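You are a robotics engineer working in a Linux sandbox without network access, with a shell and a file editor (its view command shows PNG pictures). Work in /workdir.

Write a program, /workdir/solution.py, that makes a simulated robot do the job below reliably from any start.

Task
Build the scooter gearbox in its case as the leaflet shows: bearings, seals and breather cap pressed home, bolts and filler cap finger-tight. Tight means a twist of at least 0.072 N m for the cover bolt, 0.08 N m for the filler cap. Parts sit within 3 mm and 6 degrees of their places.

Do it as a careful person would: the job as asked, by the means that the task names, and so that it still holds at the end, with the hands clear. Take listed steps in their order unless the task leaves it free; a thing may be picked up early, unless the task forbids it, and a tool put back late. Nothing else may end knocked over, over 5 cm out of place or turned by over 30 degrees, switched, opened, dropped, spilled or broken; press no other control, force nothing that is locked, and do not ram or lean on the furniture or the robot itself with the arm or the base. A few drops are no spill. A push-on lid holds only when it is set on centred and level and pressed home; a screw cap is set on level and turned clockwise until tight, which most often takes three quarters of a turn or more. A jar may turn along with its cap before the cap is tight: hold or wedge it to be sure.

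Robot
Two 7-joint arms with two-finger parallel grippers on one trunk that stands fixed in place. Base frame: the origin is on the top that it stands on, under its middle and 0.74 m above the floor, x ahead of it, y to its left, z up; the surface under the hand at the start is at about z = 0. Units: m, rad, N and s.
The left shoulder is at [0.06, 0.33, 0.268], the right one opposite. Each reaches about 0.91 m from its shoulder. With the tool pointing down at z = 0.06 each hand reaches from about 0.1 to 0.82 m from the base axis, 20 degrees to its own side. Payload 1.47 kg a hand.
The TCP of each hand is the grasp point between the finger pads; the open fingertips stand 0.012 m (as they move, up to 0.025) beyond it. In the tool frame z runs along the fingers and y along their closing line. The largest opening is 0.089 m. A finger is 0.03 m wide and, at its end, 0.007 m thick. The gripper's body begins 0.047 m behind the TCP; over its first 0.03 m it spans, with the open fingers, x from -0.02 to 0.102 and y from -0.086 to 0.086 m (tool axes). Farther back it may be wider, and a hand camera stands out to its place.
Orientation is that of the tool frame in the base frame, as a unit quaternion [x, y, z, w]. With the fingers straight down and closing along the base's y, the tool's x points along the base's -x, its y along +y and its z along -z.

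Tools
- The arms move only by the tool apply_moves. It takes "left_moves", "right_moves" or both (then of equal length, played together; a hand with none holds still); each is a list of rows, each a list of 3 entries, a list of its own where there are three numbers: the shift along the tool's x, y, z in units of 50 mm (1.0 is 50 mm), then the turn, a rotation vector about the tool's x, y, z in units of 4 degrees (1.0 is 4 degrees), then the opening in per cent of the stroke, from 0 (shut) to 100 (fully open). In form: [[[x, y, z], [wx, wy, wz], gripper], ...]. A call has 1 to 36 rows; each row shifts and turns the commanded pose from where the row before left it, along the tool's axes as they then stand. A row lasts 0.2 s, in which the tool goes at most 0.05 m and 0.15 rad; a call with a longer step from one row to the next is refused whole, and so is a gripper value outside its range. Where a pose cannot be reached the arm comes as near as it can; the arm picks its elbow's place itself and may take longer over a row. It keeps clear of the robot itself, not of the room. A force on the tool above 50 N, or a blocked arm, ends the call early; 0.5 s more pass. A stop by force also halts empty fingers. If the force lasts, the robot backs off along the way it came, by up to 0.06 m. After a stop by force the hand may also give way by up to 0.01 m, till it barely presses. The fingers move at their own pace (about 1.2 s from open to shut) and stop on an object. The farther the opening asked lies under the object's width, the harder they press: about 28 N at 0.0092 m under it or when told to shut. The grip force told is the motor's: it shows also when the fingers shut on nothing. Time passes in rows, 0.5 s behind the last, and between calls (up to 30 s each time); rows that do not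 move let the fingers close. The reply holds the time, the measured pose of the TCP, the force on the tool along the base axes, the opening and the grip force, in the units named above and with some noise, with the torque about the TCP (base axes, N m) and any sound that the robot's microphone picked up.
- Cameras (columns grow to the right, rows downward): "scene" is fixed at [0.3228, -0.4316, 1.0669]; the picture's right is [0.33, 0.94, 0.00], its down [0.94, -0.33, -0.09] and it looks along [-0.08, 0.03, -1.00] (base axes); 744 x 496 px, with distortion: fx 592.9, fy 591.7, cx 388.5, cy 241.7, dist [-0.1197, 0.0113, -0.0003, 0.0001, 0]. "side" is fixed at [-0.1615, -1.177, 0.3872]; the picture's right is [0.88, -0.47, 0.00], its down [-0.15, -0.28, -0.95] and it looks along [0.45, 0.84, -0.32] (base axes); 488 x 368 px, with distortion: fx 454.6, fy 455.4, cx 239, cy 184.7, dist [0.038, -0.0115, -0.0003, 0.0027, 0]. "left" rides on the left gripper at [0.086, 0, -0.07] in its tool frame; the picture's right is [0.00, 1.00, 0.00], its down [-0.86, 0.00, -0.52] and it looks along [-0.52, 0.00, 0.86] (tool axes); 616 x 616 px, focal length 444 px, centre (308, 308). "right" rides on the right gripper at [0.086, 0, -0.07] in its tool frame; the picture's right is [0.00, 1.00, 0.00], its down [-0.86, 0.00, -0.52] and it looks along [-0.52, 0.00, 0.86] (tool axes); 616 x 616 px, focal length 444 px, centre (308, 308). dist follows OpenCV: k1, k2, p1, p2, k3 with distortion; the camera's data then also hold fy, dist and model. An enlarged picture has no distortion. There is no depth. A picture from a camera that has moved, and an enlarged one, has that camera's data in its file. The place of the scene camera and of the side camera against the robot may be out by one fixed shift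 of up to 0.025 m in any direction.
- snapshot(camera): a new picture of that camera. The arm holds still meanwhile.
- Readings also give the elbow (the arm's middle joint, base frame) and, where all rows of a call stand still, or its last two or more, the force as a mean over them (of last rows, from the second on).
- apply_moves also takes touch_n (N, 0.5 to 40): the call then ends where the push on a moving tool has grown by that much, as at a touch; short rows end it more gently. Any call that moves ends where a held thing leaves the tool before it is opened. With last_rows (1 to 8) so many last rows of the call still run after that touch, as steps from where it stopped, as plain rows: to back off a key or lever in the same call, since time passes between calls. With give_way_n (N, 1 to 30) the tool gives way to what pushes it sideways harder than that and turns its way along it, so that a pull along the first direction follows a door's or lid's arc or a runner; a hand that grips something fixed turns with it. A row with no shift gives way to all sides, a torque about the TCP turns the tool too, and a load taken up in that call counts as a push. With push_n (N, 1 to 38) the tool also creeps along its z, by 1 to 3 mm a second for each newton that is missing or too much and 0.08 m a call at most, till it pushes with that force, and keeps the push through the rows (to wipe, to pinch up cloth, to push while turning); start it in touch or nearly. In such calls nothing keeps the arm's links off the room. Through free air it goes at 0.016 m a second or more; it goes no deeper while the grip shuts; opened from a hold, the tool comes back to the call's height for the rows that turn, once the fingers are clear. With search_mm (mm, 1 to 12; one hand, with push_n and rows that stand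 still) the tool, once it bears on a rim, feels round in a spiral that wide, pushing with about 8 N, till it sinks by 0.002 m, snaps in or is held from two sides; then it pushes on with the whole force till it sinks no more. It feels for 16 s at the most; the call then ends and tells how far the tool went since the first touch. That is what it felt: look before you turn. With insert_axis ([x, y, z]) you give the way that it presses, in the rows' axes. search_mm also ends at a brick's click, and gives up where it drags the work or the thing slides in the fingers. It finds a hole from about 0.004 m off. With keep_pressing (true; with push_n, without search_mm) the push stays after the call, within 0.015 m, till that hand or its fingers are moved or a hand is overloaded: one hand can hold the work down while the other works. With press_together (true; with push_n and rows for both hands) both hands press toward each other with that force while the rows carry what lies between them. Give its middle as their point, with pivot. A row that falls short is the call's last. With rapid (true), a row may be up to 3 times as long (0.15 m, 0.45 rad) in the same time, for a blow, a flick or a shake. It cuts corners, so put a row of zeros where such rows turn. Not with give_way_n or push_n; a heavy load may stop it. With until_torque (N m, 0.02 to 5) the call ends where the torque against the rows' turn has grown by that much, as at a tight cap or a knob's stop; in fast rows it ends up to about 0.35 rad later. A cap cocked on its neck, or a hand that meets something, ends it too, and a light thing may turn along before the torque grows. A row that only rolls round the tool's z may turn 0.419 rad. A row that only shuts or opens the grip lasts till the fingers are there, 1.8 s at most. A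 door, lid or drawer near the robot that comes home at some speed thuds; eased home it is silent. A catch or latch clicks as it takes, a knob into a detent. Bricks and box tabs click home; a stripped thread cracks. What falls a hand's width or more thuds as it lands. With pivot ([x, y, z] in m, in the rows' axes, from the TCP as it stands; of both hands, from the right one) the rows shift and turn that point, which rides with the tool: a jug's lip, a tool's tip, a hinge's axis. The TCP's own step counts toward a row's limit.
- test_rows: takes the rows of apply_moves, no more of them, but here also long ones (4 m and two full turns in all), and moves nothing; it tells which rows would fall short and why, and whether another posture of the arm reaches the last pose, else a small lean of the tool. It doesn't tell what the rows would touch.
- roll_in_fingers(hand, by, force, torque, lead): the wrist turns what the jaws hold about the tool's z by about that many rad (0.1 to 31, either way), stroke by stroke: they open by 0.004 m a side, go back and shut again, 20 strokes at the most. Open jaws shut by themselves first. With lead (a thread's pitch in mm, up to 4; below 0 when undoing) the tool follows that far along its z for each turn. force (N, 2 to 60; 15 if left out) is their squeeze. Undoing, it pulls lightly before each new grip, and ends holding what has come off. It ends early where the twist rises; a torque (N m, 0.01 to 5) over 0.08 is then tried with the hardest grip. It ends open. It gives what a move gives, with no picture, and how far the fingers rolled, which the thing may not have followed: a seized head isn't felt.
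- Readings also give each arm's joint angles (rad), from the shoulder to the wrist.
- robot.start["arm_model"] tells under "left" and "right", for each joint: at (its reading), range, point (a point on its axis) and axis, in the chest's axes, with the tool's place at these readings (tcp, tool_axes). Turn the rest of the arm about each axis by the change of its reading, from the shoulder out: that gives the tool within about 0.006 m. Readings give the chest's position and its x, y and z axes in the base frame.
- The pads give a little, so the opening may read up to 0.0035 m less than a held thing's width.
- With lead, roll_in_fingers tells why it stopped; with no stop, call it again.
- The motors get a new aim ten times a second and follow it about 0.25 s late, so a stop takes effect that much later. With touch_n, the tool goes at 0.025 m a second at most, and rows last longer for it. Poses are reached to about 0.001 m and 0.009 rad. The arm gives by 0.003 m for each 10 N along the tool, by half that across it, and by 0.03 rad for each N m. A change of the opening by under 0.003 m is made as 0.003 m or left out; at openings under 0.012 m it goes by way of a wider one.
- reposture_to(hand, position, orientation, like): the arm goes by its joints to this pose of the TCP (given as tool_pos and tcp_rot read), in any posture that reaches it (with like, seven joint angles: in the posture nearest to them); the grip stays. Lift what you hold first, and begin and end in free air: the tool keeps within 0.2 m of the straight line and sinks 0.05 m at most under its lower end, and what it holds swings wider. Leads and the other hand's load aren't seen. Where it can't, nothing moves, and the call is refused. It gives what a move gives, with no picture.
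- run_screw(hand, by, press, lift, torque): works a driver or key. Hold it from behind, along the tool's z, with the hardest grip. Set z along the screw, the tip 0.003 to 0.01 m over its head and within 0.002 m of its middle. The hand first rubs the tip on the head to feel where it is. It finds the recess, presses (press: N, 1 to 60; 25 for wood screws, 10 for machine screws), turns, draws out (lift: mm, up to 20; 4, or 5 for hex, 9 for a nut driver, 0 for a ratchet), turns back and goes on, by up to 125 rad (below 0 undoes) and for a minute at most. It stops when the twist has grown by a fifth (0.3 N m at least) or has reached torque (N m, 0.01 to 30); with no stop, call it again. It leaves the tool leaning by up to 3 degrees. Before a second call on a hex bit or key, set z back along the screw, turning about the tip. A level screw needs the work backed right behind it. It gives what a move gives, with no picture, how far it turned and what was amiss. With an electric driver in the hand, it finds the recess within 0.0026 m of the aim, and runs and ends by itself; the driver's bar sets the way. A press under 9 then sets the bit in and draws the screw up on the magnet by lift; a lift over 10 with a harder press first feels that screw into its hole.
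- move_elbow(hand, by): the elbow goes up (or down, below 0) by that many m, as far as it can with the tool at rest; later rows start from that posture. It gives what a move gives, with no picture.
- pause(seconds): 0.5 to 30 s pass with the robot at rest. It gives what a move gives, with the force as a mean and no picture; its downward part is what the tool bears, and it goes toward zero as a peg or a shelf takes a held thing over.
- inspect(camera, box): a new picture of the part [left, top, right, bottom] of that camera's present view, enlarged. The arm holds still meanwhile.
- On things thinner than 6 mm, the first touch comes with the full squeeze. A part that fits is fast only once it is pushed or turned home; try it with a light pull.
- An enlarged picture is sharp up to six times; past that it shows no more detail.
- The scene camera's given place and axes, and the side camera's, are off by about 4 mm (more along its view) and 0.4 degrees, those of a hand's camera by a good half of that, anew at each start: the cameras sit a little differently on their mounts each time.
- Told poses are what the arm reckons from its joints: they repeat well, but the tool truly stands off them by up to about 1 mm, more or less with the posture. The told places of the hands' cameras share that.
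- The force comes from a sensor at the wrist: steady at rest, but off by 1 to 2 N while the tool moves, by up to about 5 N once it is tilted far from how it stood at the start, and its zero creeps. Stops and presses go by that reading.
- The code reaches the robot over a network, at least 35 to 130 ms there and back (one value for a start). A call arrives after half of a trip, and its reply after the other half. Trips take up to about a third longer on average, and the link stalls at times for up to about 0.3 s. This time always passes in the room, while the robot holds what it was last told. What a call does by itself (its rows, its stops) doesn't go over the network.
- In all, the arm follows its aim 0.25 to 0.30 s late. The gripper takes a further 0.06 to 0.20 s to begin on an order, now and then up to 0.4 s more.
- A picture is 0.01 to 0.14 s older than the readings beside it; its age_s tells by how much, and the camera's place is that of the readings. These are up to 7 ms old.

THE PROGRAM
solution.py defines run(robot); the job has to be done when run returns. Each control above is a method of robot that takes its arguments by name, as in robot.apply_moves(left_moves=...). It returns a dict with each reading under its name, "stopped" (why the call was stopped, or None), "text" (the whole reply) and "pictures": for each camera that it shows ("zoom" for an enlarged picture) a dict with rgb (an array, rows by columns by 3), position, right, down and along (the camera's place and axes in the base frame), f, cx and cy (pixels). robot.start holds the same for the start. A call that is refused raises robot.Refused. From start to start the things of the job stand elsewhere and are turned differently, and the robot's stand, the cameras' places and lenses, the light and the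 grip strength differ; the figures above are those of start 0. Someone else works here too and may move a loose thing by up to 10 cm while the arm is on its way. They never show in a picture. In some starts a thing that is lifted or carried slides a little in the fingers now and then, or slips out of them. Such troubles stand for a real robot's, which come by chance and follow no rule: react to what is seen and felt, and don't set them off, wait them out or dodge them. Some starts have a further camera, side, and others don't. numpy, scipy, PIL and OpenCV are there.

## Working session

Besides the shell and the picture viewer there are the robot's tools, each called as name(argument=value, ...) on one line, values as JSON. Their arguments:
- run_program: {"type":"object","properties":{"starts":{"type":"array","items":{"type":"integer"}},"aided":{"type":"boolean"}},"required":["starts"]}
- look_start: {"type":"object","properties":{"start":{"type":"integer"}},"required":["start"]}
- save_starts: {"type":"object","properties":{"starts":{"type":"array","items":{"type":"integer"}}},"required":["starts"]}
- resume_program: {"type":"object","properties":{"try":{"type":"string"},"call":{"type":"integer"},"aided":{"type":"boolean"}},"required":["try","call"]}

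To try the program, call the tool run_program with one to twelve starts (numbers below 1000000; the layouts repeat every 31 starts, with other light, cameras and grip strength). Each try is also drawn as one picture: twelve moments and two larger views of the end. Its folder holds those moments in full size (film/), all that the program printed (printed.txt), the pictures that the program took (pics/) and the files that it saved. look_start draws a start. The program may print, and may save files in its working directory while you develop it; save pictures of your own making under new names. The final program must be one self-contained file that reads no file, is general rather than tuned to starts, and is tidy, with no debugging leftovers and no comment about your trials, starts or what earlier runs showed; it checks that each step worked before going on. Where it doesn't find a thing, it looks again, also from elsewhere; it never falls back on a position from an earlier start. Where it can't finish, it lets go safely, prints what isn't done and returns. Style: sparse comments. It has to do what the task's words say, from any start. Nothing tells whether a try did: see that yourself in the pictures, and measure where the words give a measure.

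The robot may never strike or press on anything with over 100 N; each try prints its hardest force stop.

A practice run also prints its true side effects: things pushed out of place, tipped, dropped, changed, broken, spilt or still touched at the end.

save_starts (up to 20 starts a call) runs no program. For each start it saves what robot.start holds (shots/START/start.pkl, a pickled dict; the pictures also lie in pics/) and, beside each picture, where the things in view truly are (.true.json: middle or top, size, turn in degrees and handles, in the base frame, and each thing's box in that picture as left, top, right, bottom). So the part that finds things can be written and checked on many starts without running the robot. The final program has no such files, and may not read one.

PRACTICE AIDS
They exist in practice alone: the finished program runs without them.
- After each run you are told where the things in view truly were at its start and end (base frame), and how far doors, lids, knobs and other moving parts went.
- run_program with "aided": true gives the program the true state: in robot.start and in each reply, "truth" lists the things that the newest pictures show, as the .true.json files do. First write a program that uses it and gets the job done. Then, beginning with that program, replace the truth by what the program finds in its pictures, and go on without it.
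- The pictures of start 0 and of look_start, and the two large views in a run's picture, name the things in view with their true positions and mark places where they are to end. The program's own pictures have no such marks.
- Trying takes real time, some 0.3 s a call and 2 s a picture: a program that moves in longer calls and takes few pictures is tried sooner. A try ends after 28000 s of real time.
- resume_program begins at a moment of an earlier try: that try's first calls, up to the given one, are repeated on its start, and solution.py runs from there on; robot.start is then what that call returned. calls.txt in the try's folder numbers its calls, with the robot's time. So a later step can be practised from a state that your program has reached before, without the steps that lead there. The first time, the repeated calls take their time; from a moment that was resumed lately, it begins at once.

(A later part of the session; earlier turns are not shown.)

```bash
cd /workdir && cat src/e_bench.py
```

```text
# The table

KIT = {CASE: 1, COVER: 1, GASKET: 1, FINAL_GEAR: 1, COUNTERSHAFT: 1, LARGE_BEARING: 1, MEDIUM_BEARING: 1,
       SMALL_BEARING: 1, OUTPUT_SEAL: 1, INPUT_SEAL: 1, FILLER: 1, WASHER: 1, BOLT: 4, DOWEL: 2, BREATHER: 1,
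       OUTPUT_SHAFT: 1, INPUT_SHAFT: 1}
OUTLOOKS = ((100, -680, 0), (255, -690, 0), (410, -670, 0), (410, -410, 15), (320, -420, 90), (400, -160, 110),
            (170, -150, 180))
TRAVEL_HEIGHT = 210.0
LEAFLET = 235.0  # behind the middle of the case
SURE = 0.68


def outline(kind, place):
    """Discs (x, y, radius, top) that cover a thing."""
    discs = [(0, 0, z, radius) for radius, z in kind.profile]
    if kind.period > np.pi:
        discs = [(*centre, 0, LUG) for centre in BOLT_HOLES + DOWEL_HOLES]
        discs += [(*centre, -38 if kind is CASE else 0, radius + WALL) for centre, radius in CAVITY]
    if kind is COVER:
        discs += [(*INPUT, 12, 18), (*OUTPUT, 12, 21), (*NIPPLE, 12, 7)]
    if kind is CASE:
        discs += [(*point[:3], WALL / 2) for point in contour(WALL / 2, 0)[::2]]
        discs += [(x, y, -54, 35) for x in (-83, -42, 0, 42, 83) for y in (-36, 36)]
    x, y, z = carry(place, np.array(discs)[:, :3]).T
    return np.c_[x, y, np.array(discs)[:, 3], z]


@cache
def hull(opening):
    """Points that fill the gripper and the wrist, in the tool's frame."""
    half = opening / 2
    slices = ((-15, 15, half + 7, 0), (-11, 11, half + 14, 8), (-15, 15, half + 7, 20), (-20, 20, half + 24, 38),
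              (-20, 20, half + 42, 48), (18, 102, 50, 68), (-45, 45, 60, 95), (-45, 45, 45, 140), (-50, 50, 50, 200))
    return np.array([(x, y, tip_reach(opening) - back) for first, last, width, back in slices
                     for x in np.linspace(first, last, 7) for y in np.linspace(-width, width, 9)])


def room(tool, opening, discs):
    """The narrowest gap between the gripper and the discs; a gap above a disc counts fourfold."""
    points = carry(tool, hull(round(opening)))
    discs = discs[discs[:, 3] > points[:, 2].min() - 10]
    gaps = np.maximum(cdist(points[:, :2], discs[:, :2]) - discs[:, 2], 4 * (points[:, 2:] - discs[:, 3]))
    return float(gaps.min(initial=99))


def leeway_of(kind, place, discs):
    """The narrowest gap between a part and the discs."""
    foot = min(carry(place, circle(kind.radius, z)[:, :3])[:, 2].min() for z in (0, -kind.height))
    aside = np.linalg.norm(discs[:, :2] - place[:2, 3], axis=1) - discs[:, 2] - kind.radius - kind.height * np.sin(tilt_of(place))
    return float(np.maximum(aside, foot - discs[:, 3]).min())


def other_way_up(kind, place):
    return place @ pose((0, 0, -kind.height), (np.pi, 0, 0))


def lowest_of(kind, place):
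    edges = np.vstack([circle(*corner) for corner in kind.profile] or [contour(WALL, -kind.height)])
    return carry(place, edges[:, :3])[:, 2].min()


def steady_tilts(kind):
    """The tilts at which a part lies on a level top."""
    corners = np.array([(side * radius, z) for radius, z in kind.profile for side in (1, -1)], np.float32)
    corners = cv2.convexHull(corners)[:, 0] if kind.profile else np.zeros((0, 2))
    return [0] + [abs(np.arctan2(z, x)) for x, z in np.roll(corners, -1, 0) - corners if np.hypot(x, z) > 7]


def at_rest(kind, place):
    """A fallen part's pose, laid on the table if it nearly is; of two like ends the upper one is taken as its top."""
    change = min(np.array(steady_tilts(kind)) - tilt_of(place), key=abs)
    if lowest_of(kind, place) < 3.5:
        if abs(change) * kind.size < 2:
            place = tipped(place, kind.middle(place), change)
        place = pose((0, 0, -lowest_of(kind, place))) @ place
    return other_way_up(kind, place) if kind.topple == 90 and tilt_of(place) > 90 * DEG else place


class Bench:
    """Keeps track of where the case and the loose parts are."""

    def __init__(self, hand):
        self.hand = hand
        self.case = None
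        self.layer = (CASE, CASE.top)
        self.built_up = CASE.top
        self.wanted = dict(KIT)
        self.loose = []
        self.fitted = []
        self.stands = []
        self.tried = []
        self.last_seen = {}

    def go_over(self, tool, flipped=False, height=TRAVEL_HEIGHT, near=40.0):
        """Goes to a pose from above; unless it is near, the arm takes a new posture for it."""
        hand = self.hand
        turn = np.linalg.norm(turn_of(inverse(hand.pose) @ tool))
        if distance(hand.xyz, tool[:3, 3]) >= near or turn > 0.2 or flipped != hand.flipped:
            hand.rise_to(height)
            hand.travel(at_height(tool, max(height, tool[2, 3])), flipped)
        else:
            hand.rise_to(tool[2, 3])
        hand.line(tool, rest=1)

    def carry_to(self, tool, flipped, kind, held):
        """Takes a held part to a pose, level and as low as is safe."""
        hand = self.hand
        if flipped != hand.flipped or cramped(tool) and hand.reading("joint angles")[1] > 0:
            return self.go_over(tool, flipped)
        way = hand.arc(tool, 215 if kind.radius < 50 else 260)
        discs = self.obstacles(max(way, key=lambda corner: corner[0, 3]))[:-1]
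        for height in np.arange(max(tool[2, 3], hand.aim[2, 3]), 300, 8):
            way = [at_height(corner, height) for corner in way]
            if min(min(room(at_height(corner, height - 10), hand.opening, discs), leeway_of(kind, corner @ held, discs))
                   for corner in way) > 14:
                break
        dbg("carry", height, height - tool[2, 3])
        try:
            if hand.through(way + [tool]):
                raise Trouble(f"the {kind.name} met something on its way")
        except OutOfReach:
            self.go_over(tool, flipped, near=0)

    def watch(self, x, y, yaw, short):
        """Holds the camera high and so far short of a spot."""
        tool = upright(0, 0, 0, yaw, -15 * DEG)
        lens = np.array([x - short * np.cos(yaw), y - short * np.sin(yaw), 350])
        self.go_over(pose(lens - carry(tool, LENS)) @ tool)

    def overlook(self, shift):
        """Views of the whole work place."""
        views = []
        for x, y, yaw in OUTLOOKS:
            self.watch(x + shift, y + shift, yaw * DEG, 35)
            views += [self.hand.view((left, 0, left + 390, 390)) for left in (0, 226)]
        self.hand.gains[:] = white_balance(views)
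        return views

    def credit(self, kind, point):
        """How far to trust a find: less on the leaflet, whose drawings look like parts, and where one was not there."""
        on_leaflet = self.case is not None and point[0] > self.case[0, 3] + LEAFLET - 10
        return 0.5 ** (on_leaflet + sum(other is kind and distance(point, spot) < 10 for other, spot in self.tried))

    def behind_case(self, point, eye):
        sight = [eye + (point - eye) * (eye[2] - z) / (eye[2] - point[2]) for z in (point[2], max(point[2], 70))]
        return self.case is not None and beyond_cavity(carry(inverse(self.case), sight)).min() < WALL

    def taken(self, point, radius):
        """Whether a known thing lies at a point."""
        discs = np.vstack([outline(*thing) for thing in self.loose + self.fitted] + [(0, 1e3, 0, 0)])
        return (np.linalg.norm(discs[:, :2] - point[:2], axis=1) < discs[:, 2] + min(radius, 20) - 3).any()

    def places(self, kind):
        return [place for other, place in self.loose if other is kind]

    def forget(self, place):
        self.loose = [thing for thing in self.loose if thing[1] is not place]

    def survey(self, shift=0.0):
        """Finds all loose parts anew, the larger and clearer ones first."""
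        self.loose, views = [], self.overlook(shift)
        for kind in filter(self.wanted.get, KIT):
            found = [(score * self.credit(kind, place[:3, 3]), place, view) for view in views
                     for score, place in search(view, kind) if score > 0.45 and place[1, 3] < 10]
            for _, place, view in sorted(found, key=FIRST, reverse=True):
                point = place[:3, 3]
                if (len(self.places(kind)) == self.wanted[kind] or self.behind_case(point, view.camera[:3, 3])
                        or self.taken(point, kind.radius)):
                    continue
                if kind is WASHER:
                    place = best_turn(view, RAILS, place, np.pi)[1]
                self.loose.append((kind, level(*point[:2], kind.top, yaw_of(place))))
                self.last_seen[kind] = self.loose[-1][1][:3, 3]
                if kind is CASE:
                    self.case = self.loose[-1][1]
        dbg("missing", [(kind.name, self.wanted[kind] - len(self.places(kind))) for kind in KIT if len(self.places(kind)) < self.wanted[kind]], self.hand.gains)

    def calibrate(self):
        """Finds the camera's true place on the hand by turning the wrist over the case."""
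        hand, (x, y, _) = self.hand, self.where(CASE)[:3, 3]
        hand.mount[:] = np.eye(4)
        yaws = bearing_of((x, y)) + np.array([45, 135, 225, 315]) * DEG
        self.go_over(upright(x, y, 235, yaws[0]))
        views = []
        for height, yaw in zip([235] * 4 + [130] * 4, [*yaws, *yaws[::-1]]):
            hand.line(upright(x, y, height, yaw), rest=1)
            views.append(hand.view())
        places = [place for view in views[:4] for _, place in search(view, CASE, level(x, y, CASE.top), 30)[:1]]
        if len(places) < 4:
            raise Trouble("the case does not show from all sides")
        case = level(*np.mean(places, 0)[:2, 3], CASE.top, yaw_of(places[0]))
        offsets = [(case - place)[:3, 3] @ view.camera[:3, :3] for view, place in zip(views, places)]
        hand.mount[:] = hand.mount @ pose(np.mean(offsets, 0))
        for count, reaches in ((4, (3, 2, 1, 0.5)), (8, (1.5, 1, 0.6))):
            case, share = fit(views[:count], CASE.edges, case, (5, 5, 0.01, 0.005, 0.005, 0.03), reaches,
                              (3, 3, 5, 0.01, 0.01, 1e-6))
        dbg("calibrated", share, hand.mount[:3, 3], turn_of(hand.mount) / DEG)
        if share < 0.35:
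            raise Trouble("the views of the case disagree")
        self.forget(self.where(CASE))
        self.case, self.fitted, self.wanted[CASE] = case, [(CASE, case)], 0
        lens = np.mean([inverse(view.tool) @ view.told for view in views], 0)
        hand.lens = pose(lens[:3, 3], turn_of(lens))

    def note_stands(self):
        ends = [self.where(kind)[:2, 3] for kind in (INPUT_SHAFT, OUTPUT_SHAFT)]
        self.stands = [(*at, 25, 16) for at in np.linspace(*ends, 7)]
        self.stands += [(*place[:2, 3], 21, 16) for place in self.places(BOLT)]

    def where(self, kind):
        """The pose of the nearest loose part of a kind; looks round again if one is missing."""
        for shift in (0, 50, -50):
            if len(self.places(kind)) < (1 if shift else self.wanted[kind]):
                self.survey(shift)
        if self.case is None:
            raise GiveUp("the case is nowhere to be seen")
        if self.places(kind):
            return min(self.places(kind), key=lambda place: distance(place[:3, 3], SHOULDER))
        place = self.hunt(kind, self.last_seen.get(kind, self.case[:3, 3]))
        if place is None:
            raise GiveUp(f"the {kind.name} is nowhere to be seen")
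        return place

    def peer(self, spot, turn, short):
        """Points the camera down at a spot, from a side that is turned against the way to the arm's base."""
        x, y = off_the_base(level(min(spot[0], 420), np.clip(spot[1], -760, -90), 0), 230)[:2, 3]
        self.watch(x, y, bearing_of((x, y)) + np.pi + turn * DEG, short)

    def sightings(self, kind, spot, half):
        """Close views of what may be a stray part near a spot, each with the poses that suit it best."""
        look, lowest = kind.fallen, min(kind.radius, kind.height / 2)
        by_case = beyond_cavity(carry(inverse(self.case), (*spot, 0))) < 30 + half
        heights = lowest + np.array([4, 35, 68][:3 if by_case else 1 + (kind.height > 50)])
        view = self.hand.view_of([(*spot, z) for z in heights], half + 5 + kind.size)

        def same_spot(a, b):
            return distance(*view.project([kind.middle(a), kind.middle(b)])) * view.grain(a[:3, 3]) < 0.8 * kind.size

        others = [place for other, place in self.loose + self.fitted if other is kind]
        found = [(score, place) for z in heights for score, place in search_fallen(view, look, level(*spot, z), half)
                 if not any(same_spot(place, other) for other in others)]
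        for guess in leading(found, half // 10 if kind.profile else 1, same_spot):
            if any(same_spot(guess, other) for other in others):
                continue
            close = self.hand.view_of(kind.middle(guess), 1.3 * kind.size + 10)
            guesses = search_fallen(close, look, level(*kind.middle(guess)), 0.3 * kind.size + 10)
            fits = settle([close], look, leading(guesses, 8, lambda a, b: a[:3, 2] @ b[:3, 2] > 0.95))
            dbg("sighting", kind.middle(guess), *[f"{s:.2f}/{tilt_of(p) / DEG:.0f}" for s, p in fits[:3]])
            if fits and fits[0][0] > 0.55 and not any(same_spot(fits[0][1], other) for other in others):
                others.append(fits[0][1])
                yield close, [place for _, place in fits[:3]] + [levelled(fits[0][1])]

    def examine(self, kind, spot, turn, half):
        """The pose of a stray part near a spot on which two views from different sides agree best, and how well."""
        self.peer(spot, turn, 0)
        sightings, look, best = list(self.sightings(kind, spot, half)), kind.fallen, (0, None)
        for side in (-turn, 0) if sightings else ():
            self.peer(spot, side, 130)
            for close, guesses in sightings:
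                other = self.hand.view_of(kind.middle(guesses[0]), kind.size + 20)
                score, place = settle([close, other], look, [along_sight(close, other, look, at) for at in guesses])[0]
                score *= self.credit(kind, place[:3, 3]) ** 0.25 * (lowest_of(kind, place) > -7)
                dbg("second", kind.middle(place), score, tilt_of(place) / DEG)
                best = max(best, (score, place), key=FIRST)
                if best[0] > SURE:
                    return best
        return best

    def hunt(self, kind, near):
        """Finds a part that may lie in any attitude, beginning near a point; the longer it takes, the less will do."""
        steps = np.array(sorted(product(range(-2, 3), repeat=2), key=np.linalg.norm))
        spots = [(spot, turn) for turn, shift in ((80, 0), (-80, 55)) for spot in near[:2] + shift + 110 * steps
                 if -80 < spot[0] < 560 and -850 < spot[1] < 20 and distance(spot, SHOULDER) > 40]
        best, checked = (0, None), []
        for number, (spot, turn) in enumerate(spots):
            score, place = self.examine(kind, spot, turn, 60)
            if score > 0.38 and all(distance(kind.middle(place), other) > 8 for other in checked):
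                checked.append(kind.middle(place))
                best = max(best, (score - 0.1, place), self.examine(kind, checked[-1][:2], -turn, 20), key=FIRST)
            if best[0] > max(SURE - 0.016 * number, 0.4):
                return at_rest(kind, best[1])
        return None

    def obstacles(self, place):
        """Discs for all that stands round a place, the arm's base last; the leaflet stands close behind the parts."""
        discs = [outline(*thing) for thing in self.loose + self.fitted] + self.stands
        back = max(place[0, 3] + 40, self.case[0, 3] + LEAFLET)
        discs += [(back + 1000 + 0.3 * z, place[1, 3], 1000, z + 20) for z in range(0, 200, 20)]
        return np.vstack(discs + [(0, 0, 1e4, -1), (*SHOULDER[:2], 83, 400)])
```

```bash
cd /workdir && sed -n 1,330p src/f_job.py
```

```text
# The job

@dataclass(frozen=True)
class Grasp:
    """The fingertips go depth below the part's top and close on width, at a spot and in one of the turns."""
    depth: float
    width: float
    turns: tuple = tuple(range(0, 360, 10))
    spot: tuple = (0.0, 0.0)
    play: float = 12.0


@dataclass(frozen=True)
class Seat:
    """Where a part belongs: a spot on the case's plan and the height of its top.

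    The hand comes turned by turn degrees against the case. On its way down the part passes gates: at each it may
    catch at the first height over its home and is through at the second. It is lowered to stop over its home, or
    until it bears with limit N. It is then let go, pressed with the fingers opened to press, or screwed with a lead.
    """
    kind: Kind
    spot: tuple
    height: float
    turn: float
    gates: tuple
    stop: float
    limit: float = 6.0
    press: float = None
    lead: float = None

    def takes(self, place, home):
        """Whether a part with that pose needs no more than its pressing or screwing."""
        proud = self.gates[-1][1] if self.lead or self.press is not None else 2
        return distance(place[:3, 3], home[:3, 3]) < 2.5 and place[2, 3] < home[2, 3] + proud + 0.5 and tilt_of(place) < 5 * DEG


GRASPS = {
    LARGE_BEARING: Grasp(6.5, 39.6), MEDIUM_BEARING: Grasp(6, 34.6), SMALL_BEARING: Grasp(5.5, 31.6),
    OUTPUT_SHAFT: Grasp(28, 16.6), INPUT_SHAFT: Grasp(28, 14.7), COUNTERSHAFT: Grasp(10.5, 14.7),
    FINAL_GEAR: Grasp(8.5, 30), WASHER: Grasp(4.5, 26, (90, 270)), DOWEL: Grasp(12.5, 12),
    GASKET: Grasp(5, 6.3, (-4, 176), (-3.5, -49.3)), COVER: Grasp(-1.5, 36.2, (90, 270), INPUT),
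    BOLT: Grasp(6.5, 13, tuple(range(30, 360, 60)), play=10),
    OUTPUT_SEAL: Grasp(5, 32), INPUT_SEAL: Grasp(5, 26), BREATHER: Grasp(9, 14.5),
    FILLER: Grasp(8, 24.5, tuple(range(0, 360, 20))),
}
SEATS = (
    Seat(SMALL_BEARING, INPUT, 25.7, 0, ((8, 5.5),), 4.3, press=0),
    Seat(MEDIUM_BEARING, COUNTER, 26.7, 180, ((8, 5),), 3.8, press=0),
    Seat(LARGE_BEARING, OUTPUT, 27.7, 180, ((8, 4.5),), 3.3, press=0),
    Seat(OUTPUT_SHAFT, OUTPUT, 112, 180, ((8, 2),), 0),
    Seat(INPUT_SHAFT, INPUT, 100, 0, ((8, 2),), 0),
    Seat(COUNTERSHAFT, COUNTER, 71, 180, ((14, 10.5), (8, 2)), 0),
    Seat(FINAL_GEAR, OUTPUT, 65, 180, ((69, 64.5), (20, 15), (3, 2.5)), -1),
    Seat(WASHER, COUNTER, 60, 180, ((13, 6),), 4),
    Seat(DOWEL, DOWEL_HOLES[0], 73.6, 285, ((8, 6.5),), 3, 13, press=0),
    Seat(DOWEL, DOWEL_HOLES[1], 73.6, 105, ((8, 6.5),), 3, 13, press=0),
    Seat(GASKET, (0, 0), 65.3, 0, ((10, 7.5),), 5, 2),
    Seat(COVER, (0, 0), 71.1, 0, ((47, 41), (35, 29), (9, 1.8)), -1.5, 8),
    *(Seat(BOLT, hole, 82, turn, ((25, 20), (11, 10.5)), 6, 4, lead=1.25)
      for hole, turn in zip(BOLT_HOLES, (205, 230, 215, 265))),
    Seat(OUTPUT_SEAL, OUTPUT, 88.4, 180, ((32.6, 27), (5, 3.8)), 1.5, press=19.5),
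    Seat(INPUT_SEAL, INPUT, 88.4, 180, ((20.6, 15), (5, 3.8)), 1.5, press=17.5),
    Seat(BREATHER, NIPPLE, 89.5, 270, ((8.3, 5.5),), 1, press=0),
    Seat(FILLER, FILLER_HOLE, 88.6, 180, ((7, 6.1),), 2.5, 4, lead=1.5),
)
PROBES = ((0, 0), (0.9, 0), (-0.9, 0), (0, 0.9), (0, -0.9), (1.8, 0), (-1.8, 0), (1.2, 1.5), (-1.2, -1.5),
          (1.2, -1.5), (-1.2, 1.5))
SLIDE = (1.5, 0.3, 3, 2.5 * DEG, 5 * DEG, 2 * DEG)
ODD_PLAY = 8.0
PULLABLE = (LARGE_BEARING, OUTPUT_SEAL, INPUT_SEAL)
FLOOR = 24.0
FREE_SPOTS = tuple(product(range(80, 381, 30), (-700, -660, -620, -580)))
TIGHT = 0.12  # N m


def grasp_pose(kind, place, yaw, above=0.0):
    grasp = GRASPS[kind]
    tilt = tilt_of(place)
    lean = np.cross((0, 0, 1), place[:3, 2]) / np.sinc(tilt / np.pi) * (4 * DEG < tilt < 90 * DEG)
    return pose(carry(place, (*grasp.spot, -grasp.depth)), lean) @ upright(0, 0, tip_reach(grasp.width) + above, yaw)


@cache
def odd_holds(kind):
    """Other ways to hold a part: a merit, the tool's pose in the part's frame, and the part's pose when set down.

    It is set down upright if the hold allows, or so nearly that it rights itself, or else on its side.
    """
    grasp, holds = GRASPS[kind], []
    tip = tip_reach(grasp.width)
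    axis = np.linspace((0, 0, 0), (0, 0, -kind.height), 4 * kind.height)
    pad = np.array([(x, grasp.width / 2, tip - back) for x in range(-15, 16, 2) for back in range(0, 36, 2)])
    body = np.vstack([circle(*corner)[:, :3] for corner in kind.profile])
    rests = []
    for tilt in (0, *(() if kind.raised or kind is BOLT else (8, -8, 16, -16)), *((90, -90) if kind.height > 1.5 * kind.radius else ())):
        tilted = pose(turn=(0, tilt * DEG, 0)) @ pose((0, 0, kind.height / 2))
        rests.append((abs(tilt) / 8, pose((0, 0, -kind.height - carry(tilted, body)[:, 2].min())) @ tilted))
    for lean, side, bite, at in product(range(-150, 151, 10), (-12, -9, 0, 9, 12), (1, 2.5, 4, 6, 9), (0.3, 0.6, 1)):
        tool = pose((0, 0, -at * grasp.depth), (0, np.pi - lean * DEG, 0)) @ pose((side, 0, bite - tip))
        x, _, z = carry(inverse(tool), axis).T
        covered = kind.height * np.mean((abs(x) < 14) & (z < tip - 0.7) & (z > tip - 30))
        if covered < min(3.5, 0.4 * kind.height) or within(kind.profile, carry(tool, pad) - (0, 0, 1.5), 1).any():
            continue
        costs = [(cost + 3 * (np.pi - tilt_of(rest @ tool)) ** 2, rest) for cost, rest in rests
                 if carry(rest @ tool, hull(round(grasp.width)))[:, 2].min() > -kind.height - 0.5 and (rest @ tool)[2, 2] < -0.45]
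        if costs:
            cost, rest = min(costs, key=FIRST)
            holds.append((min(covered, 10) / 2 + min(bite, 4) / 2 - abs(side) / 10 - cost, tool, rest))
    return holds


def rolling_poses(kind, place, yaw):
    """The tool's poses before and after rolling a ring from its face onto its rim, and from there over."""
    x, y, table = place[:3, 3] - (0, 0, kind.height)
    tip = tip_reach(GRASPS[kind].width)
    return [[upright(x, y, table + height, yaw, pitch * DEG) @ pose((side, 0, bite - tip)) for pitch, height in ends]
            for side, bite, *ends in ((11.5, 2, (-64, kind.height / 2), (23, kind.radius)),
                                      (0, 4, (-28, kind.radius), (24, 0.6 * kind.radius + 0.4 * kind.height)))]


def nearest_turn(kind, place, yaw):
    """The yaw nearest to the given one at which the fingers suit a part."""
    if kind.period:
        yaw += min(wrap(yaw_of(place) + np.array(GRASPS[kind].turns) * DEG - yaw), key=abs)
    return yaw


def leeway(kind, across, along, tilt):
    return across, across, along, tilt, tilt, 0.05 if kind.period else 1e-3


class Fitter:
    def __init__(self, robot):
        self.hand = Hand(robot, "right")
        self.bench = Bench(self.hand)
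        self.kind = None
        self.origin = None
        self.held = None
        self.seen = None
        self.clearness = 0.0
        self.free = None
        self.home = None
        self.released = False
        self.missed = []

    # Taking a part

    def at_seat(self, seat, turn):
        """The hand's pose at a seat; a part that fits only one way is held with that turn."""
        home = self.bench.case @ level(*seat.spot, seat.height - CASE.top)
        return grasp_pose(seat.kind, home, yaw_of(home) + (turn if seat.kind.period > np.pi else seat.turn * DEG))

    def promise(self, tool, opening, discs):
        """The room for the open fingers on their way to a pose; less if they missed the part with such a grip."""
        gap = min(room(drawn_back(tool, by), opening, discs) for by in (0, 20))
        return gap - 20 * any(apart(tool, other, 15) < 7 for other in self.missed)

    def best_grip(self, seat, place):
        """The best usual grip: its promise, the tool's pose, and a posture in which the wrist need not flip with it."""
        kind, grasp, discs = seat.kind, GRASPS[seat.kind], self.bench.obstacles(place)
        start, end = grasp_pose(kind, place, 0), self.at_seat(seat, 0)
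        flipped = cramped(start) or cramped(end) and distance(start[:3, 3], SHOULDER) < FLIPPED_REACH
        grips = []
        for turn in np.array(grasp.turns) * DEG:
            tool = grasp_pose(kind, place, yaw_of(place) + turn)
            wrists = [wrist_angle(tool, flipped), wrist_angle(self.at_seat(seat, turn), flipped or cramped(end))]
            promise = min(self.promise(tool, grasp.width + grasp.play, discs), 15)
            grips.append((promise - abs(wrists[0] - wrists[1]) - 100 * np.maximum(np.abs(wrists) - 2.5, 0).sum(), promise, tool))
        _, promise, tool = max(grips, key=FIRST)
        return promise - 100 * (tilt_of(place) > 35 * DEG), tool, flipped

    def odd_grip(self, kind, place):
        """The best other grip: its merit and promise, and the poses of the part, the tool, and the part when set down."""
        discs, grips, best = self.bench.obstacles(place), [], (-100, -300, place, None, None)
        discs = discs[np.linalg.norm(discs[:, :2] - place[:2, 3], axis=1) < discs[:, 2] + 300]
        for turn, (merit, hold, rest) in product(range(0, 360, 10), odd_holds(kind)):
            spin = level(0, 0, 0, turn * DEG + np.arctan2(place[2, 1], place[2, 0]))
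            tool = place @ spin @ hold
            if tool[2, 2] < -0.45 and abs(tool[2, 1]) < 0.6:
                grips.append((merit - 2 * (1 + tool[2, 2]) - 4 * abs(tool[2, 1]), tool, spin, rest))
        for merit, tool, spin, rest in sorted(grips, key=FIRST, reverse=True):
            if merit - strain(tool) + 12 > best[0]:
                promise = min(self.promise(tool, GRASPS[kind].width + ODD_PLAY, discs), 6)
                grip = merit - strain(tool) + 2 * promise, promise, place, tool, rest @ inverse(spin)
                best = max(best, grip, key=FIRST)
        return best

    def look_closely(self, kind, place):
        """The pose of a loose part as seen from just above it."""
        view = self.hand.view_of(carry(place, ((0, 0, 0), (0, 0, -kind.height))), kind.radius + 14)
        found, share = measure(view, kind, place, 14, leeway(kind, 2, 0.1, 0.004))
        for guess in (levelled(place), place) if self.hand.left_at is not None else ():
            other, better = measure(view, kind, at_rest(kind, guess), 14, leeway(kind, 2, 2, 0.05))
            if better > 1.1 * share:
                found, share = at_rest(kind, other), better
        dbg("look", kind.name, found[:3, 3] - place[:3, 3], found[2, 3] - kind.top, tilt_of(found) / DEG, share)
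        if share < 0.4:
            raise Trouble(f"the {kind.name} is no longer where it was")
        return found

    def hover(self, kind, tool, flipped, play):
        """Brings the open hand to above a pose."""
        grasp = GRASPS[kind]
        self.hand.asked = grasp.width + play
        self.bench.go_over(drawn_back(tool, grasp.depth + (45 if kind.radius < 50 else 110)), flipped)

    def pick(self, seat, known):
        """Takes a part with its usual grip; one that does not lie well for that is set right instead."""
        hand, kind = self.hand, seat.kind
        self.bench.forget(known)
        self.bench.tried.append((kind, known[:3, 3]))
        if self.missed:
            hand.left_at = known[:3, 3]
        promise, tool, flipped = self.best_grip(seat, known)
        dbg("usual", promise, tilt_of(known) / DEG)
        if kind.profile and (promise < (-4 if hand.left_at is None else 1.5) or len(self.missed) > 3):
            ways = [known] + [other_way_up(kind, known)] * (kind is DOWEL)
            _, other, *grip = max((self.odd_grip(kind, way) for way in ways), key=FIRST)
            dbg("odd", other, grip[1] is not None and (grip[1][:3, 2], tilt_of(grip[2]) / DEG))
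            if other > promise or other > 0:
                self.set_right(kind, *grip)
                raise Trouble(f"the {kind.name} had to be set right")
        if promise < -80:
            raise GiveUp(f"the {kind.name} lies where the fingers cannot take it")
        self.missed.append(tool)
        self.hover(kind, tool, flipped, GRASPS[kind].play)
        place = self.look_closely(kind, known)
        yaw = nearest_turn(kind, place, yaw_of(tool))
        self.origin = self.origin or (place, yaw)
        self.close_on(kind, grasp_pose(kind, place, yaw))
        self.learn_hold(kind, place)
        self.lift()

    def close_on(self, kind, tool):
        hand, grasp = self.hand, GRASPS[kind]
        if not hand.line(drawn_back(tool, abs(grasp.depth) + 12), step=15, touch_n=5):
            hand.line(tool, step=3, rest=1, touch_n=5)
        if hand.xyz[2] > tool[2, 3] + 2.5:
            raise Trouble(f"the fingers met something beside the {kind.name}")
        hand.grip(0)
        dbg("grip", hand.opening, hand.xyz - tool[:3, 3], hand.force)
        if abs(hand.opening - grasp.width) > 2.5:
            raise Trouble(f"the fingers missed the {kind.name}")
        self.kind = kind

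    def lift(self):
        self.hand.holds = self.hand.opening
        self.hand.shift(z=25, step=5)
        self.missed.clear()

    def learn_hold(self, kind, place):
        """Measures the gripped part while it still rests, so that its height is known."""
        hand = self.hand
        view = hand.view_of(carry(place, kind.edges[:, :3]), 8)
        resting, self.clearness = fit([view], kind.edges, place, leeway(kind, 2, 0.01, 0.02), (2, 1, 0.5, 0.25))
        seen, share = fit([view], kind.edges, resting, leeway(kind, 1, 1, 0.02))
        self.held, self.seen = inverse(hand.pose) @ resting, inverse(hand.pose) @ seen
        dbg("ref", (inverse(hand.pose) @ place)[:3, 3], self.held[:3, 3], self.seen[:3, 3], self.seen[:2, 2] / DEG, self.clearness, share)
        if self.clearness < 0.25:
            raise Trouble(f"the fingers have no proper hold of the {kind.name}")

    def check_hold(self):
        """Measures how the part has shifted in the fingers."""
        if self.seen is None:
            return
        hand, kind = self.hand, self.kind
        expected = hand.pose @ self.seen
        view = hand.view_of(carry(expected, kind.edges[:, :3]), 8)
        reaches = (4, 2, 1, 0.5, 0.25) if kind.radius > 50 else (1, 0.5, 0.25)
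        place, share = fit([view], kind.edges, expected, leeway(kind, 1, 1, 0.02), reaches)
        if share < 0.85 * self.clearness:
            guesses = search_about(view, kind, expected, hand.pose @ pose((0, 0, 21)), SLIDE)
            other, better = max((fit([view], kind.edges, guess, leeway(kind, 1, 1, 0.04)) for guess in guesses),
                                key=SECOND)
            dbg("wide", share, better)
            if better > 1.15 * share:
                place, share = other, better
        seen = inverse(hand.pose) @ place
        shift = (seen - self.seen)[:3, 3]
        sight = (self.seen[:3, 3] - LENS) / np.linalg.norm(self.seen[:3, 3] - LENS)
        dbg("hold", self.held[:3, 3], shift, np.cross(shift, sight)[1], seen[:2, 2] / DEG, share)
        if share < 0.45 * self.clearness:
            raise Trouble(f"the {kind.name} sits badly in the fingers")
        if kind.radius < 50 and abs(np.cross(shift, sight)[1]) < 0.35:
            # Distance from the lens is the least sure, so it is kept unless the part has moved across the picture.
            shift -= sight * (shift @ sight)
            seen[:3, 3] = self.seen[:3, 3] + shift
        self.held = pose(self.held[:3, 3] + shift, turn_of(seen)) if kind.radius < 50 else seen
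        self.seen = seen

    # Setting it in

    def locate(self, seat):
        """Measures the case anew, by its uppermost layer and from where the hand now is; gives a part's pose when home."""
        kind, height = self.bench.layer
        place, view = self.bench.case @ level(0, 0, height - CASE.top), self.hand.view()
        fits = [fit([view], kind.edges, place @ level(x, y, 0), (1, 1, 0.5, 0.002, 0.002, 0.003), (1.5, 0.7, 0.35))
                for x, y in product((0, -2.5, 2.5, -5, 5), repeat=2)]
        found, share = max(fits, key=lambda entry: entry[1] - 0.025 * apart(entry[0], place, 0))
        dbg("locate", found[:3, 3] - place[:3, 3], (yaw_of(found) - yaw_of(place)) / DEG, share)
        return (found if share > 0.22 else place) @ level(*seat.spot, seat.height - height)

    def holding_at(self, home, yaw, above=0.0):
        """The tool pose that holds the part level over its home; a round part is turned so that the hand has yaw."""
        if self.kind.period < np.pi:
            home = level(*home[:3, 3], yaw - yaw_of(inverse(self.held)))
        return pose((0, 0, above)) @ home @ inverse(self.held)

    def over(self, home):
        """How far the held part is above its home."""
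        return (self.hand.pose @ self.held)[2, 3] - home[2, 3]

    def take_to(self, place, yaw, above):
        tool = self.holding_at(place, yaw)
        flipped = cramped(tool) or self.hand.flipped and abs(wrist_angle(tool, True)) < 2.7
        self.bench.carry_to(pose((0, 0, above)) @ tool, flipped, self.kind, self.held)

    def bring(self, seat, yaw):
        """Brings the held part to just short of its seat and measures both; gives the part's pose when home."""
        hand, bench = self.hand, self.bench
        self.take_to(self.home, yaw, bench.built_up + self.kind.height + 16 - seat.height)
        self.check_hold()
        if tilt_of(self.held) < 175 * DEG:
            raise Trouble(f"the {self.kind.name} hangs askew in the fingers")
        if hand.line(self.holding_at(self.locate(seat), yaw, seat.gates[0][0] + 5), step=15, rest=1, touch_n=6):
            raise Trouble(f"the {self.kind.name} met something above its seat")
        self.check_hold()
        return self.locate(seat)

    def line_up(self, tool):
```

```bash
cd /workdir && sed -n 331,700p src/f_job.py; cat src/g_run.py
```

```text
        """Goes to a pose just short of a gate and makes sure that the part's foot is centred there."""
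        hand, foot = self.hand, carry(self.held, (0, 0, -self.kind.height))
        aim = tool
        for _ in range(4):
            if hand.line(aim, step=3, touch_n=6):
                break
            miss = carry(hand.pose, foot) - carry(tool, foot)
            dbg("lined", miss)
            if np.hypot(*miss[:2]) < 0.4:
                break
            aim = pose(miss * (-0.5, -0.5, 0)) @ aim
            hand.shift(z=3)

    def feed(self, home, stop, limit):
        """Lowers the part in small steps, giving way sideways, until it is down to stop over its home or it bears."""
        hand, free = self.hand, self.free
        for _ in range(int(self.over(home) - stop) + 8):
            push = hand.force - free
            if self.over(home) < stop + 0.4 or push[2] > limit:
                break
            hand.shift(*0.2 * push[:2] * (np.hypot(*push[:2]) > 1), -1.3)
        dbg("fed", self.over(home), hand.force - free)

    def enter(self, home, yaw, gates, stop, limit, sweep=1.0):
        """Takes the part down through the gates, feeling round for each one at which it catches."""
        hand = self.hand
        self.free = hand.force
        for number, (mouth, through) in enumerate(gates):
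            for tried, (x, y) in enumerate(PROBES):
                if tried or not number:
                    shift = sweep * level(0, 0, 0, yaw)[:3, :2] @ (x, y)
                    self.line_up(self.holding_at(pose(shift) @ home, yaw, mouth + 2))
                elif self.over(home) > mouth + 4:
                    hand.shift(z=mouth + 2 - self.over(home), step=2, touch_n=4)
                self.feed(home, through - 1.2 if number + 1 < len(gates) else stop, limit)
                if self.over(home) < through:
                    break
                hand.ease()
                hand.shift(z=max(mouth + 5 - self.over(home), 3), step=2)
                self.check_hold()
            else:
                raise Trouble(f"the {self.kind.name} does not go into its seat")

    def let_go(self, play):
        hand = self.hand
        hand.ease()
        hand.grip(hand.opening + play)
        hand.shift(z=abs(GRASPS[self.kind].depth) + 10, step=5)

    def press(self, seat, home, yaw):
        """Presses a part home with the fingertips."""
        hand = self.hand
        tool = upright(*home[:3, 3] + (0, 0, tip_reach(seat.press)), yaw)
        hand.grip(seat.press)
        if hand.tips > home[2, 3] + 30:
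            hand.line(pose((0, 0, 20)) @ tool, step=10, touch_n=4)
        hand.line(pose((0, 0, -2)) @ tool, step=1.5, touch_n=4)
        dbg("touch", hand.tips - home[2, 3])
        for force in (15, 28, 38, 46, 49):
            if hand.snapped or force > 40 and hand.tips < home[2, 3] + 0.7:
                break
            hand.bear_down(force)
            dbg("press", hand.tips - home[2, 3], hand.force, hand.snapped)
        proud = hand.tips - home[2, 3]
        hand.ease()
        hand.shift(z=10, step=5)
        if not hand.snapped and proud > (2 if seat.kind is DOWEL else 1.2):
            raise Trouble(f"the {seat.kind.name} stands proud of its seat")

    def sight(self, kind, home, above):
        """The pose of a part that stands about so far above its home, and the share of its edges that show."""
        view = self.hand.view_of(carry(pose((0, 0, above)) @ home, kind.edges[:, :3]), 8)
        guesses = [pose((0, 0, above + step)) @ home for step in (0, -2, 2, 4)]
        if 0 < kind.period < np.pi:
            guesses = [best_turn(view, kind.edges, guess, kind.period)[1] for guess in guesses]
        place, share = max((fit([view], kind.edges, guess, leeway(kind, 0.5, 1, 0.01), (1.5, 0.7, 0.3)) for guess in guesses),
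                           key=SECOND)
        dbg("sight", kind.name, (place - home)[:3, 3], place[:2, 2] / DEG, share)
        return place, share

    def screw(self, seat, home, above):
        """Runs a part that stands so far above its home down its thread and tightens it."""
        hand, kind, stopped = self.hand, seat.kind, False
        hand.ease()
        for _ in range(9):
            if not hand.holds:
                hand.grip(GRASPS[kind].width + 8)
                place, share = self.sight(kind, home, above)
                if share < 0.3:
                    raise Trouble(f"the {kind.name} does not show in its hole")
                above = place[2, 3] - home[2, 3]
                yaw = yaw_of(hand.pose) + 60 * DEG * (hand.reading("joint angles")[6] > -1.8)
                hand.line(grasp_pose(kind, place, nearest_turn(kind, place, yaw)), step=3)
                if stopped and self.tighten():
                    hand.shift(z=GRASPS[kind].depth + 10, step=5)
                    return
            rolled, stopped = hand.roll(13, seat.lead)
            above = max(above - seat.lead * rolled / (2 * np.pi), 0)
        raise Trouble(f"the {kind.name} does not come tight")

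    def tighten(self):
        """Turns the part in small steps until it holds a steady twist."""
        hand, opening = self.hand, self.hand.opening
        twists, zero = [], hand.twist
        hand.grip(0)
        while len(twists) < 20 and not (len(twists) > 2 and min(twists[-3:]) > TIGHT):
            hand.line(hand.aim @ pose(turn=(0, 0, 1.5 * DEG)))
            twists.append(hand.twist - zero)
        dbg("twists", zero, np.array(twists), hand.opening)
        hand.grip(opening)
        return min(twists[-3:]) > TIGHT

    def confirm(self, seat, home):
        kind = seat.kind
        self.hand.rise_to(seat.height + (70 if kind.radius < 50 else 120), step=15)
        place, share = self.sight(kind, home, 0)
        proud = seat.press is None and place[2, 3] > home[2, 3] + (3.5 if seat.lead else 2)
        if share < 0.35 or proud or tilt_of(place) > 4.5 * DEG:
            raise Trouble(f"the {kind.name} does not sit in its place")

    # Starting over

    def set_down(self, place, yaw):
        """Lowers the held part onto the table or into its stand and lets go of it."""
        hand = self.hand
        try:
            self.check_hold()
            self.enter(place, yaw, ((18, 3),), -1, 4, 1.5)
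        except Trouble:
            if not hand.holds:
                raise
            hand.line(self.holding_at(place, yaw, -2), step=1.5, touch_n=3)
        down = self.over(place) < 4
        self.let_go(6)
        if down:
            self.bench.loose.append((self.kind, place))
            hand.left_at = None

    def resting_place(self, rest):
        """A place and a yaw of the hand for setting down the held part, which will have the pose rest there."""
        kind, discs = self.kind, self.bench.obstacles(self.bench.case)
        stands = tilt_of(rest) < 45 * DEG
        if stands and (kind.raised or kind is BOLT):
            places = [self.origin[0] if self.origin else level(*self.bench.last_seen[kind])]
        else:
            places = [level(*spot, kind.height) for spot in FREE_SPOTS]
            places.sort(key=lambda place: -leeway_of(kind, place, discs[discs[:, 3] > 0]))

        def merit(option):
            tool = self.holding_at(*option)
            wrist_out = distance(wrist_of(tool), SHOULDER) - distance(tool[:3, 3], SHOULDER)
            top_out = (tool @ self.held @ rest)[:2, 2] @ (tool[:2, 3] - SHOULDER[:2]) / distance(tool[:3, 3], SHOULDER)
            return min(room(tool, self.hand.opening + 6, discs[discs[:, 3] > 0]), 15) - strain(tool) + wrist_out / 100 + 5 * top_out

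        return max(product(places[:6], np.arange(0, 360, 15) * DEG), key=merit)

    def set_right(self, kind, place, tool, rest):
        """Takes a part that lies badly with an odd grip and sets it down where and as it can be taken better."""
        hand = self.hand
        self.missed.append(tool)
        self.hover(kind, tool, cramped(tool), ODD_PLAY)
        self.close_on(kind, tool)
        self.held, self.seen = inverse(hand.pose) @ place @ inverse(rest), None
        self.held[1, 3] = 0
        self.lift()
        place, yaw = self.resting_place(rest)
        tool = self.holding_at(place, yaw)
        dbg("rest", place[:3, 3], yaw / DEG, tilt_of(rest) / DEG, tool[:3, 2])
        self.bench.go_over(pose((0, 0, 45)) @ tool, cramped(tool), 260)
        self.set_down(place, yaw)
        if tilt_of(rest) > 45 * DEG:
            self.bench.forget(place)
            hand.left_at = place[:3, 3]

    def comes_out(self, seat, yaw):
        """Tries a ring in its seat with a light pull; if it comes, the hand holds it."""
        hand, kind = self.hand, seat.kind
        hand.grip(GRASPS[kind].width + 4)
        with suppress(Trouble):
            self.close_on(kind, grasp_pose(kind, self.home, yaw, max(GRASPS[kind].depth + FLOOR - seat.height - 1.5, 0)))
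            self.learn_hold(kind, self.home)
            hand.holds = hand.opening
            if not hand.shift(z=12, step=1.5, touch_n=6):
                return True
        self.let_go(3)
        return False

    def turn_over(self, kind):
        """Sets the held ring down where there is room and rolls it over onto its other face."""
        hand, width, discs = self.hand, GRASPS[kind].width, self.bench.obstacles(self.bench.case)
        discs = discs[discs[:, 3] > 0]

        def merit(option):
            tools = [tool for ends in rolling_poses(kind, *option) for tool in ends]
            gaps = [room(tool @ pose((0, 0, -back)), width + 6, discs) for tool in tools for back in (0, 100)]
            return min(*gaps, leeway_of(kind, option[0], discs) - 15, 20) - 3 * max(map(strain, tools))

        place, yaw = max(product([level(*spot, kind.height) for spot in FREE_SPOTS], np.arange(0, 360, 20) * DEG), key=merit)
        dbg("turn over", place[:3, 3], yaw / DEG, merit((place, yaw)))
        self.origin, self.released = (place, yaw), False
        hand.rise_to(self.bench.built_up + kind.height + 35, step=5)
        self.take_to(place, yaw, 30)
        self.set_down(place, yaw)
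        self.bench.forget(place)
        hand.left_at = place[:3, 3]
        hand.grip(width + 6)
        hand.through([pose((0, 0, 35)) @ tool for tool in (hand.aim, rolling_poses(kind, place, yaw)[0][0])])
        for start, end in rolling_poses(kind, self.look_closely(kind, place), yaw):
            hand.line(pose((0, 0, 4)) @ start, step=6, touch_n=4)
            hand.line(start, step=1.5, touch_n=3)
            hand.grip(0)
            dbg("rolling", hand.opening, hand.xyz - start[:3, 3], hand.force)
            if abs(hand.opening - width) > 2.5:
                break
            hand.through([pose((0, 0, 12)) @ tool for tool in (start, end)])
            hand.line(pose((0, 0, -2)) @ end, step=1.5, touch_n=2)
            hand.ease()
            dbg("rolled", hand.opening, hand.xyz - end[:3, 3], hand.force)
            hand.grip(width + 4)

    def back_off(self):
        """Puts back what the hand still holds and takes the open hand away."""
        hand = self.hand
        with suppress(Trouble):
            if hand.holds and self.seen is not None:
                hand.ease()
                hand.rise_to(self.bench.built_up + self.kind.height + 30, step=5)
                self.take_to(*self.origin, 30)
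                self.set_down(*self.origin)
        with suppress(Trouble):
            if hand.holds:
                hand.line(at_height(hand.aim, 30), step=5, touch_n=4)
        hand.holds = 0.0
        with suppress(Trouble):
            hand.ease()
            if not hand.asked:
                hand.grip(min(hand.opening + 6, STROKE))
            hand.line(drawn_back(hand.aim, 30), step=5)

    def revisit(self, seat):
        """The pose of a part that was let go at its seat, if it is still there."""
        kind, mouth = seat.kind, seat.gates[0][0]
        tool = self.at_seat(seat, 0)
        self.hover(kind, pose((0, 0, mouth)) @ tool, cramped(tool), GRASPS[kind].play)
        self.home = self.locate(seat)
        view = self.hand.view_of(carry(self.home, ((0, 0, 0), (0, 0, mouth))), kind.radius + 12)
        guesses = [pose((0, 0, z)) @ self.home for z in np.arange(0, mouth + 4, 4)]
        place, share = max((measure(view, kind, guess, 6, leeway(kind, 2, 2, 0.05)) for guess in guesses),
                           key=SECOND)
        dbg("revisit", (place - self.home)[:3, 3], place[:2, 2] / DEG, share)
        return place if share > 0.5 else None

    def find(self, seat):
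        """Where the part is: at its seat if it was just let go there, where it has fallen, or where it was seen."""
        released, self.released = self.released, False
        place = self.revisit(seat) if released else None
        if place is None and self.hand.left_at is not None:
            place = self.bench.hunt(seat.kind, self.hand.left_at)
        return self.bench.where(seat.kind) if place is None else place

    def attempt(self, seat):
        hand, kind = self.hand, seat.kind
        place, yaw = self.find(seat), yaw_of(self.at_seat(seat, 0))
        dbg("found", kind.middle(place), tilt_of(place) / DEG)
        if seat.takes(place, self.home):
            self.hover(kind, grasp_pose(kind, place, yaw), cramped(self.at_seat(seat, 0)), GRASPS[kind].play)
        else:
            self.pick(seat, place)
            self.home = self.bring(seat, yaw)
            hand.snapped = False
            self.enter(self.home, yaw, seat.gates, seat.stop, seat.limit)
            place, self.released = hand.pose @ self.held, True
            if not seat.lead:
                self.let_go(3 if seat.height < CASE.top and seat.press is not None else 6)
        if seat.lead:
            self.screw(seat, self.home, (place - self.home)[2, 3])
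        elif seat.press is not None:
            self.press(seat, self.home, yaw)
            if kind in PULLABLE and not hand.snapped and self.comes_out(seat, yaw):
                self.turn_over(kind)
                raise Trouble(f"the {kind.name} did not hold and has been turned over")
        self.confirm(seat, self.home)

    def install(self, seat):
        hand, bench, kind = self.hand, self.bench, seat.kind
        self.home = bench.case @ level(*seat.spot, seat.height - CASE.top)
        self.origin, self.released, self.missed, hand.left_at, hand.snapped = None, False, [], None, False
        for _ in range(10):
            try:
                self.attempt(seat)
                break
            except (Trouble, hand.robot.Refused) as trouble:
                dbg("TROUBLE", trouble)
                print(f"{trouble}; starting over")
                self.back_off()
        else:
            raise GiveUp(f"the {kind.name} could not be fitted")
        bench.wanted[kind] -= 1
        bench.fitted.append((kind, self.home))
        bench.built_up = max(bench.built_up, seat.height)
        if kind.period > np.pi:
            bench.layer = (kind, seat.height)

    def prepare(self):
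        for shift in (0, 30, -30):
            self.bench = Bench(self.hand)
            with suppress(Trouble):
                self.bench.survey(shift)
                self.bench.calibrate()
                return self.bench.note_stands()
        raise GiveUp("the case could not be measured")


def run(robot):
    fitter, spare = Fitter(robot), Hand(robot, "left")
    remaining = list(SEATS)
    try:
        spare.rise_to(390)
        spare.line(upright(320, 170, 400, -20 * DEG))
        fitter.prepare()
        while remaining:
            fitter.install(remaining[0])
            remaining.pop(0)
    except (GiveUp, Trouble, robot.Refused) as trouble:
        print(f"Stopped: {trouble}. Not fitted: {', '.join(seat.kind.name for seat in remaining)}.")
        with suppress(robot.Refused):
            fitter.back_off()
    else:
        print("The gearbox is assembled.")
    with suppress(Trouble, robot.Refused):
        fitter.hand.rise_to(240)
```

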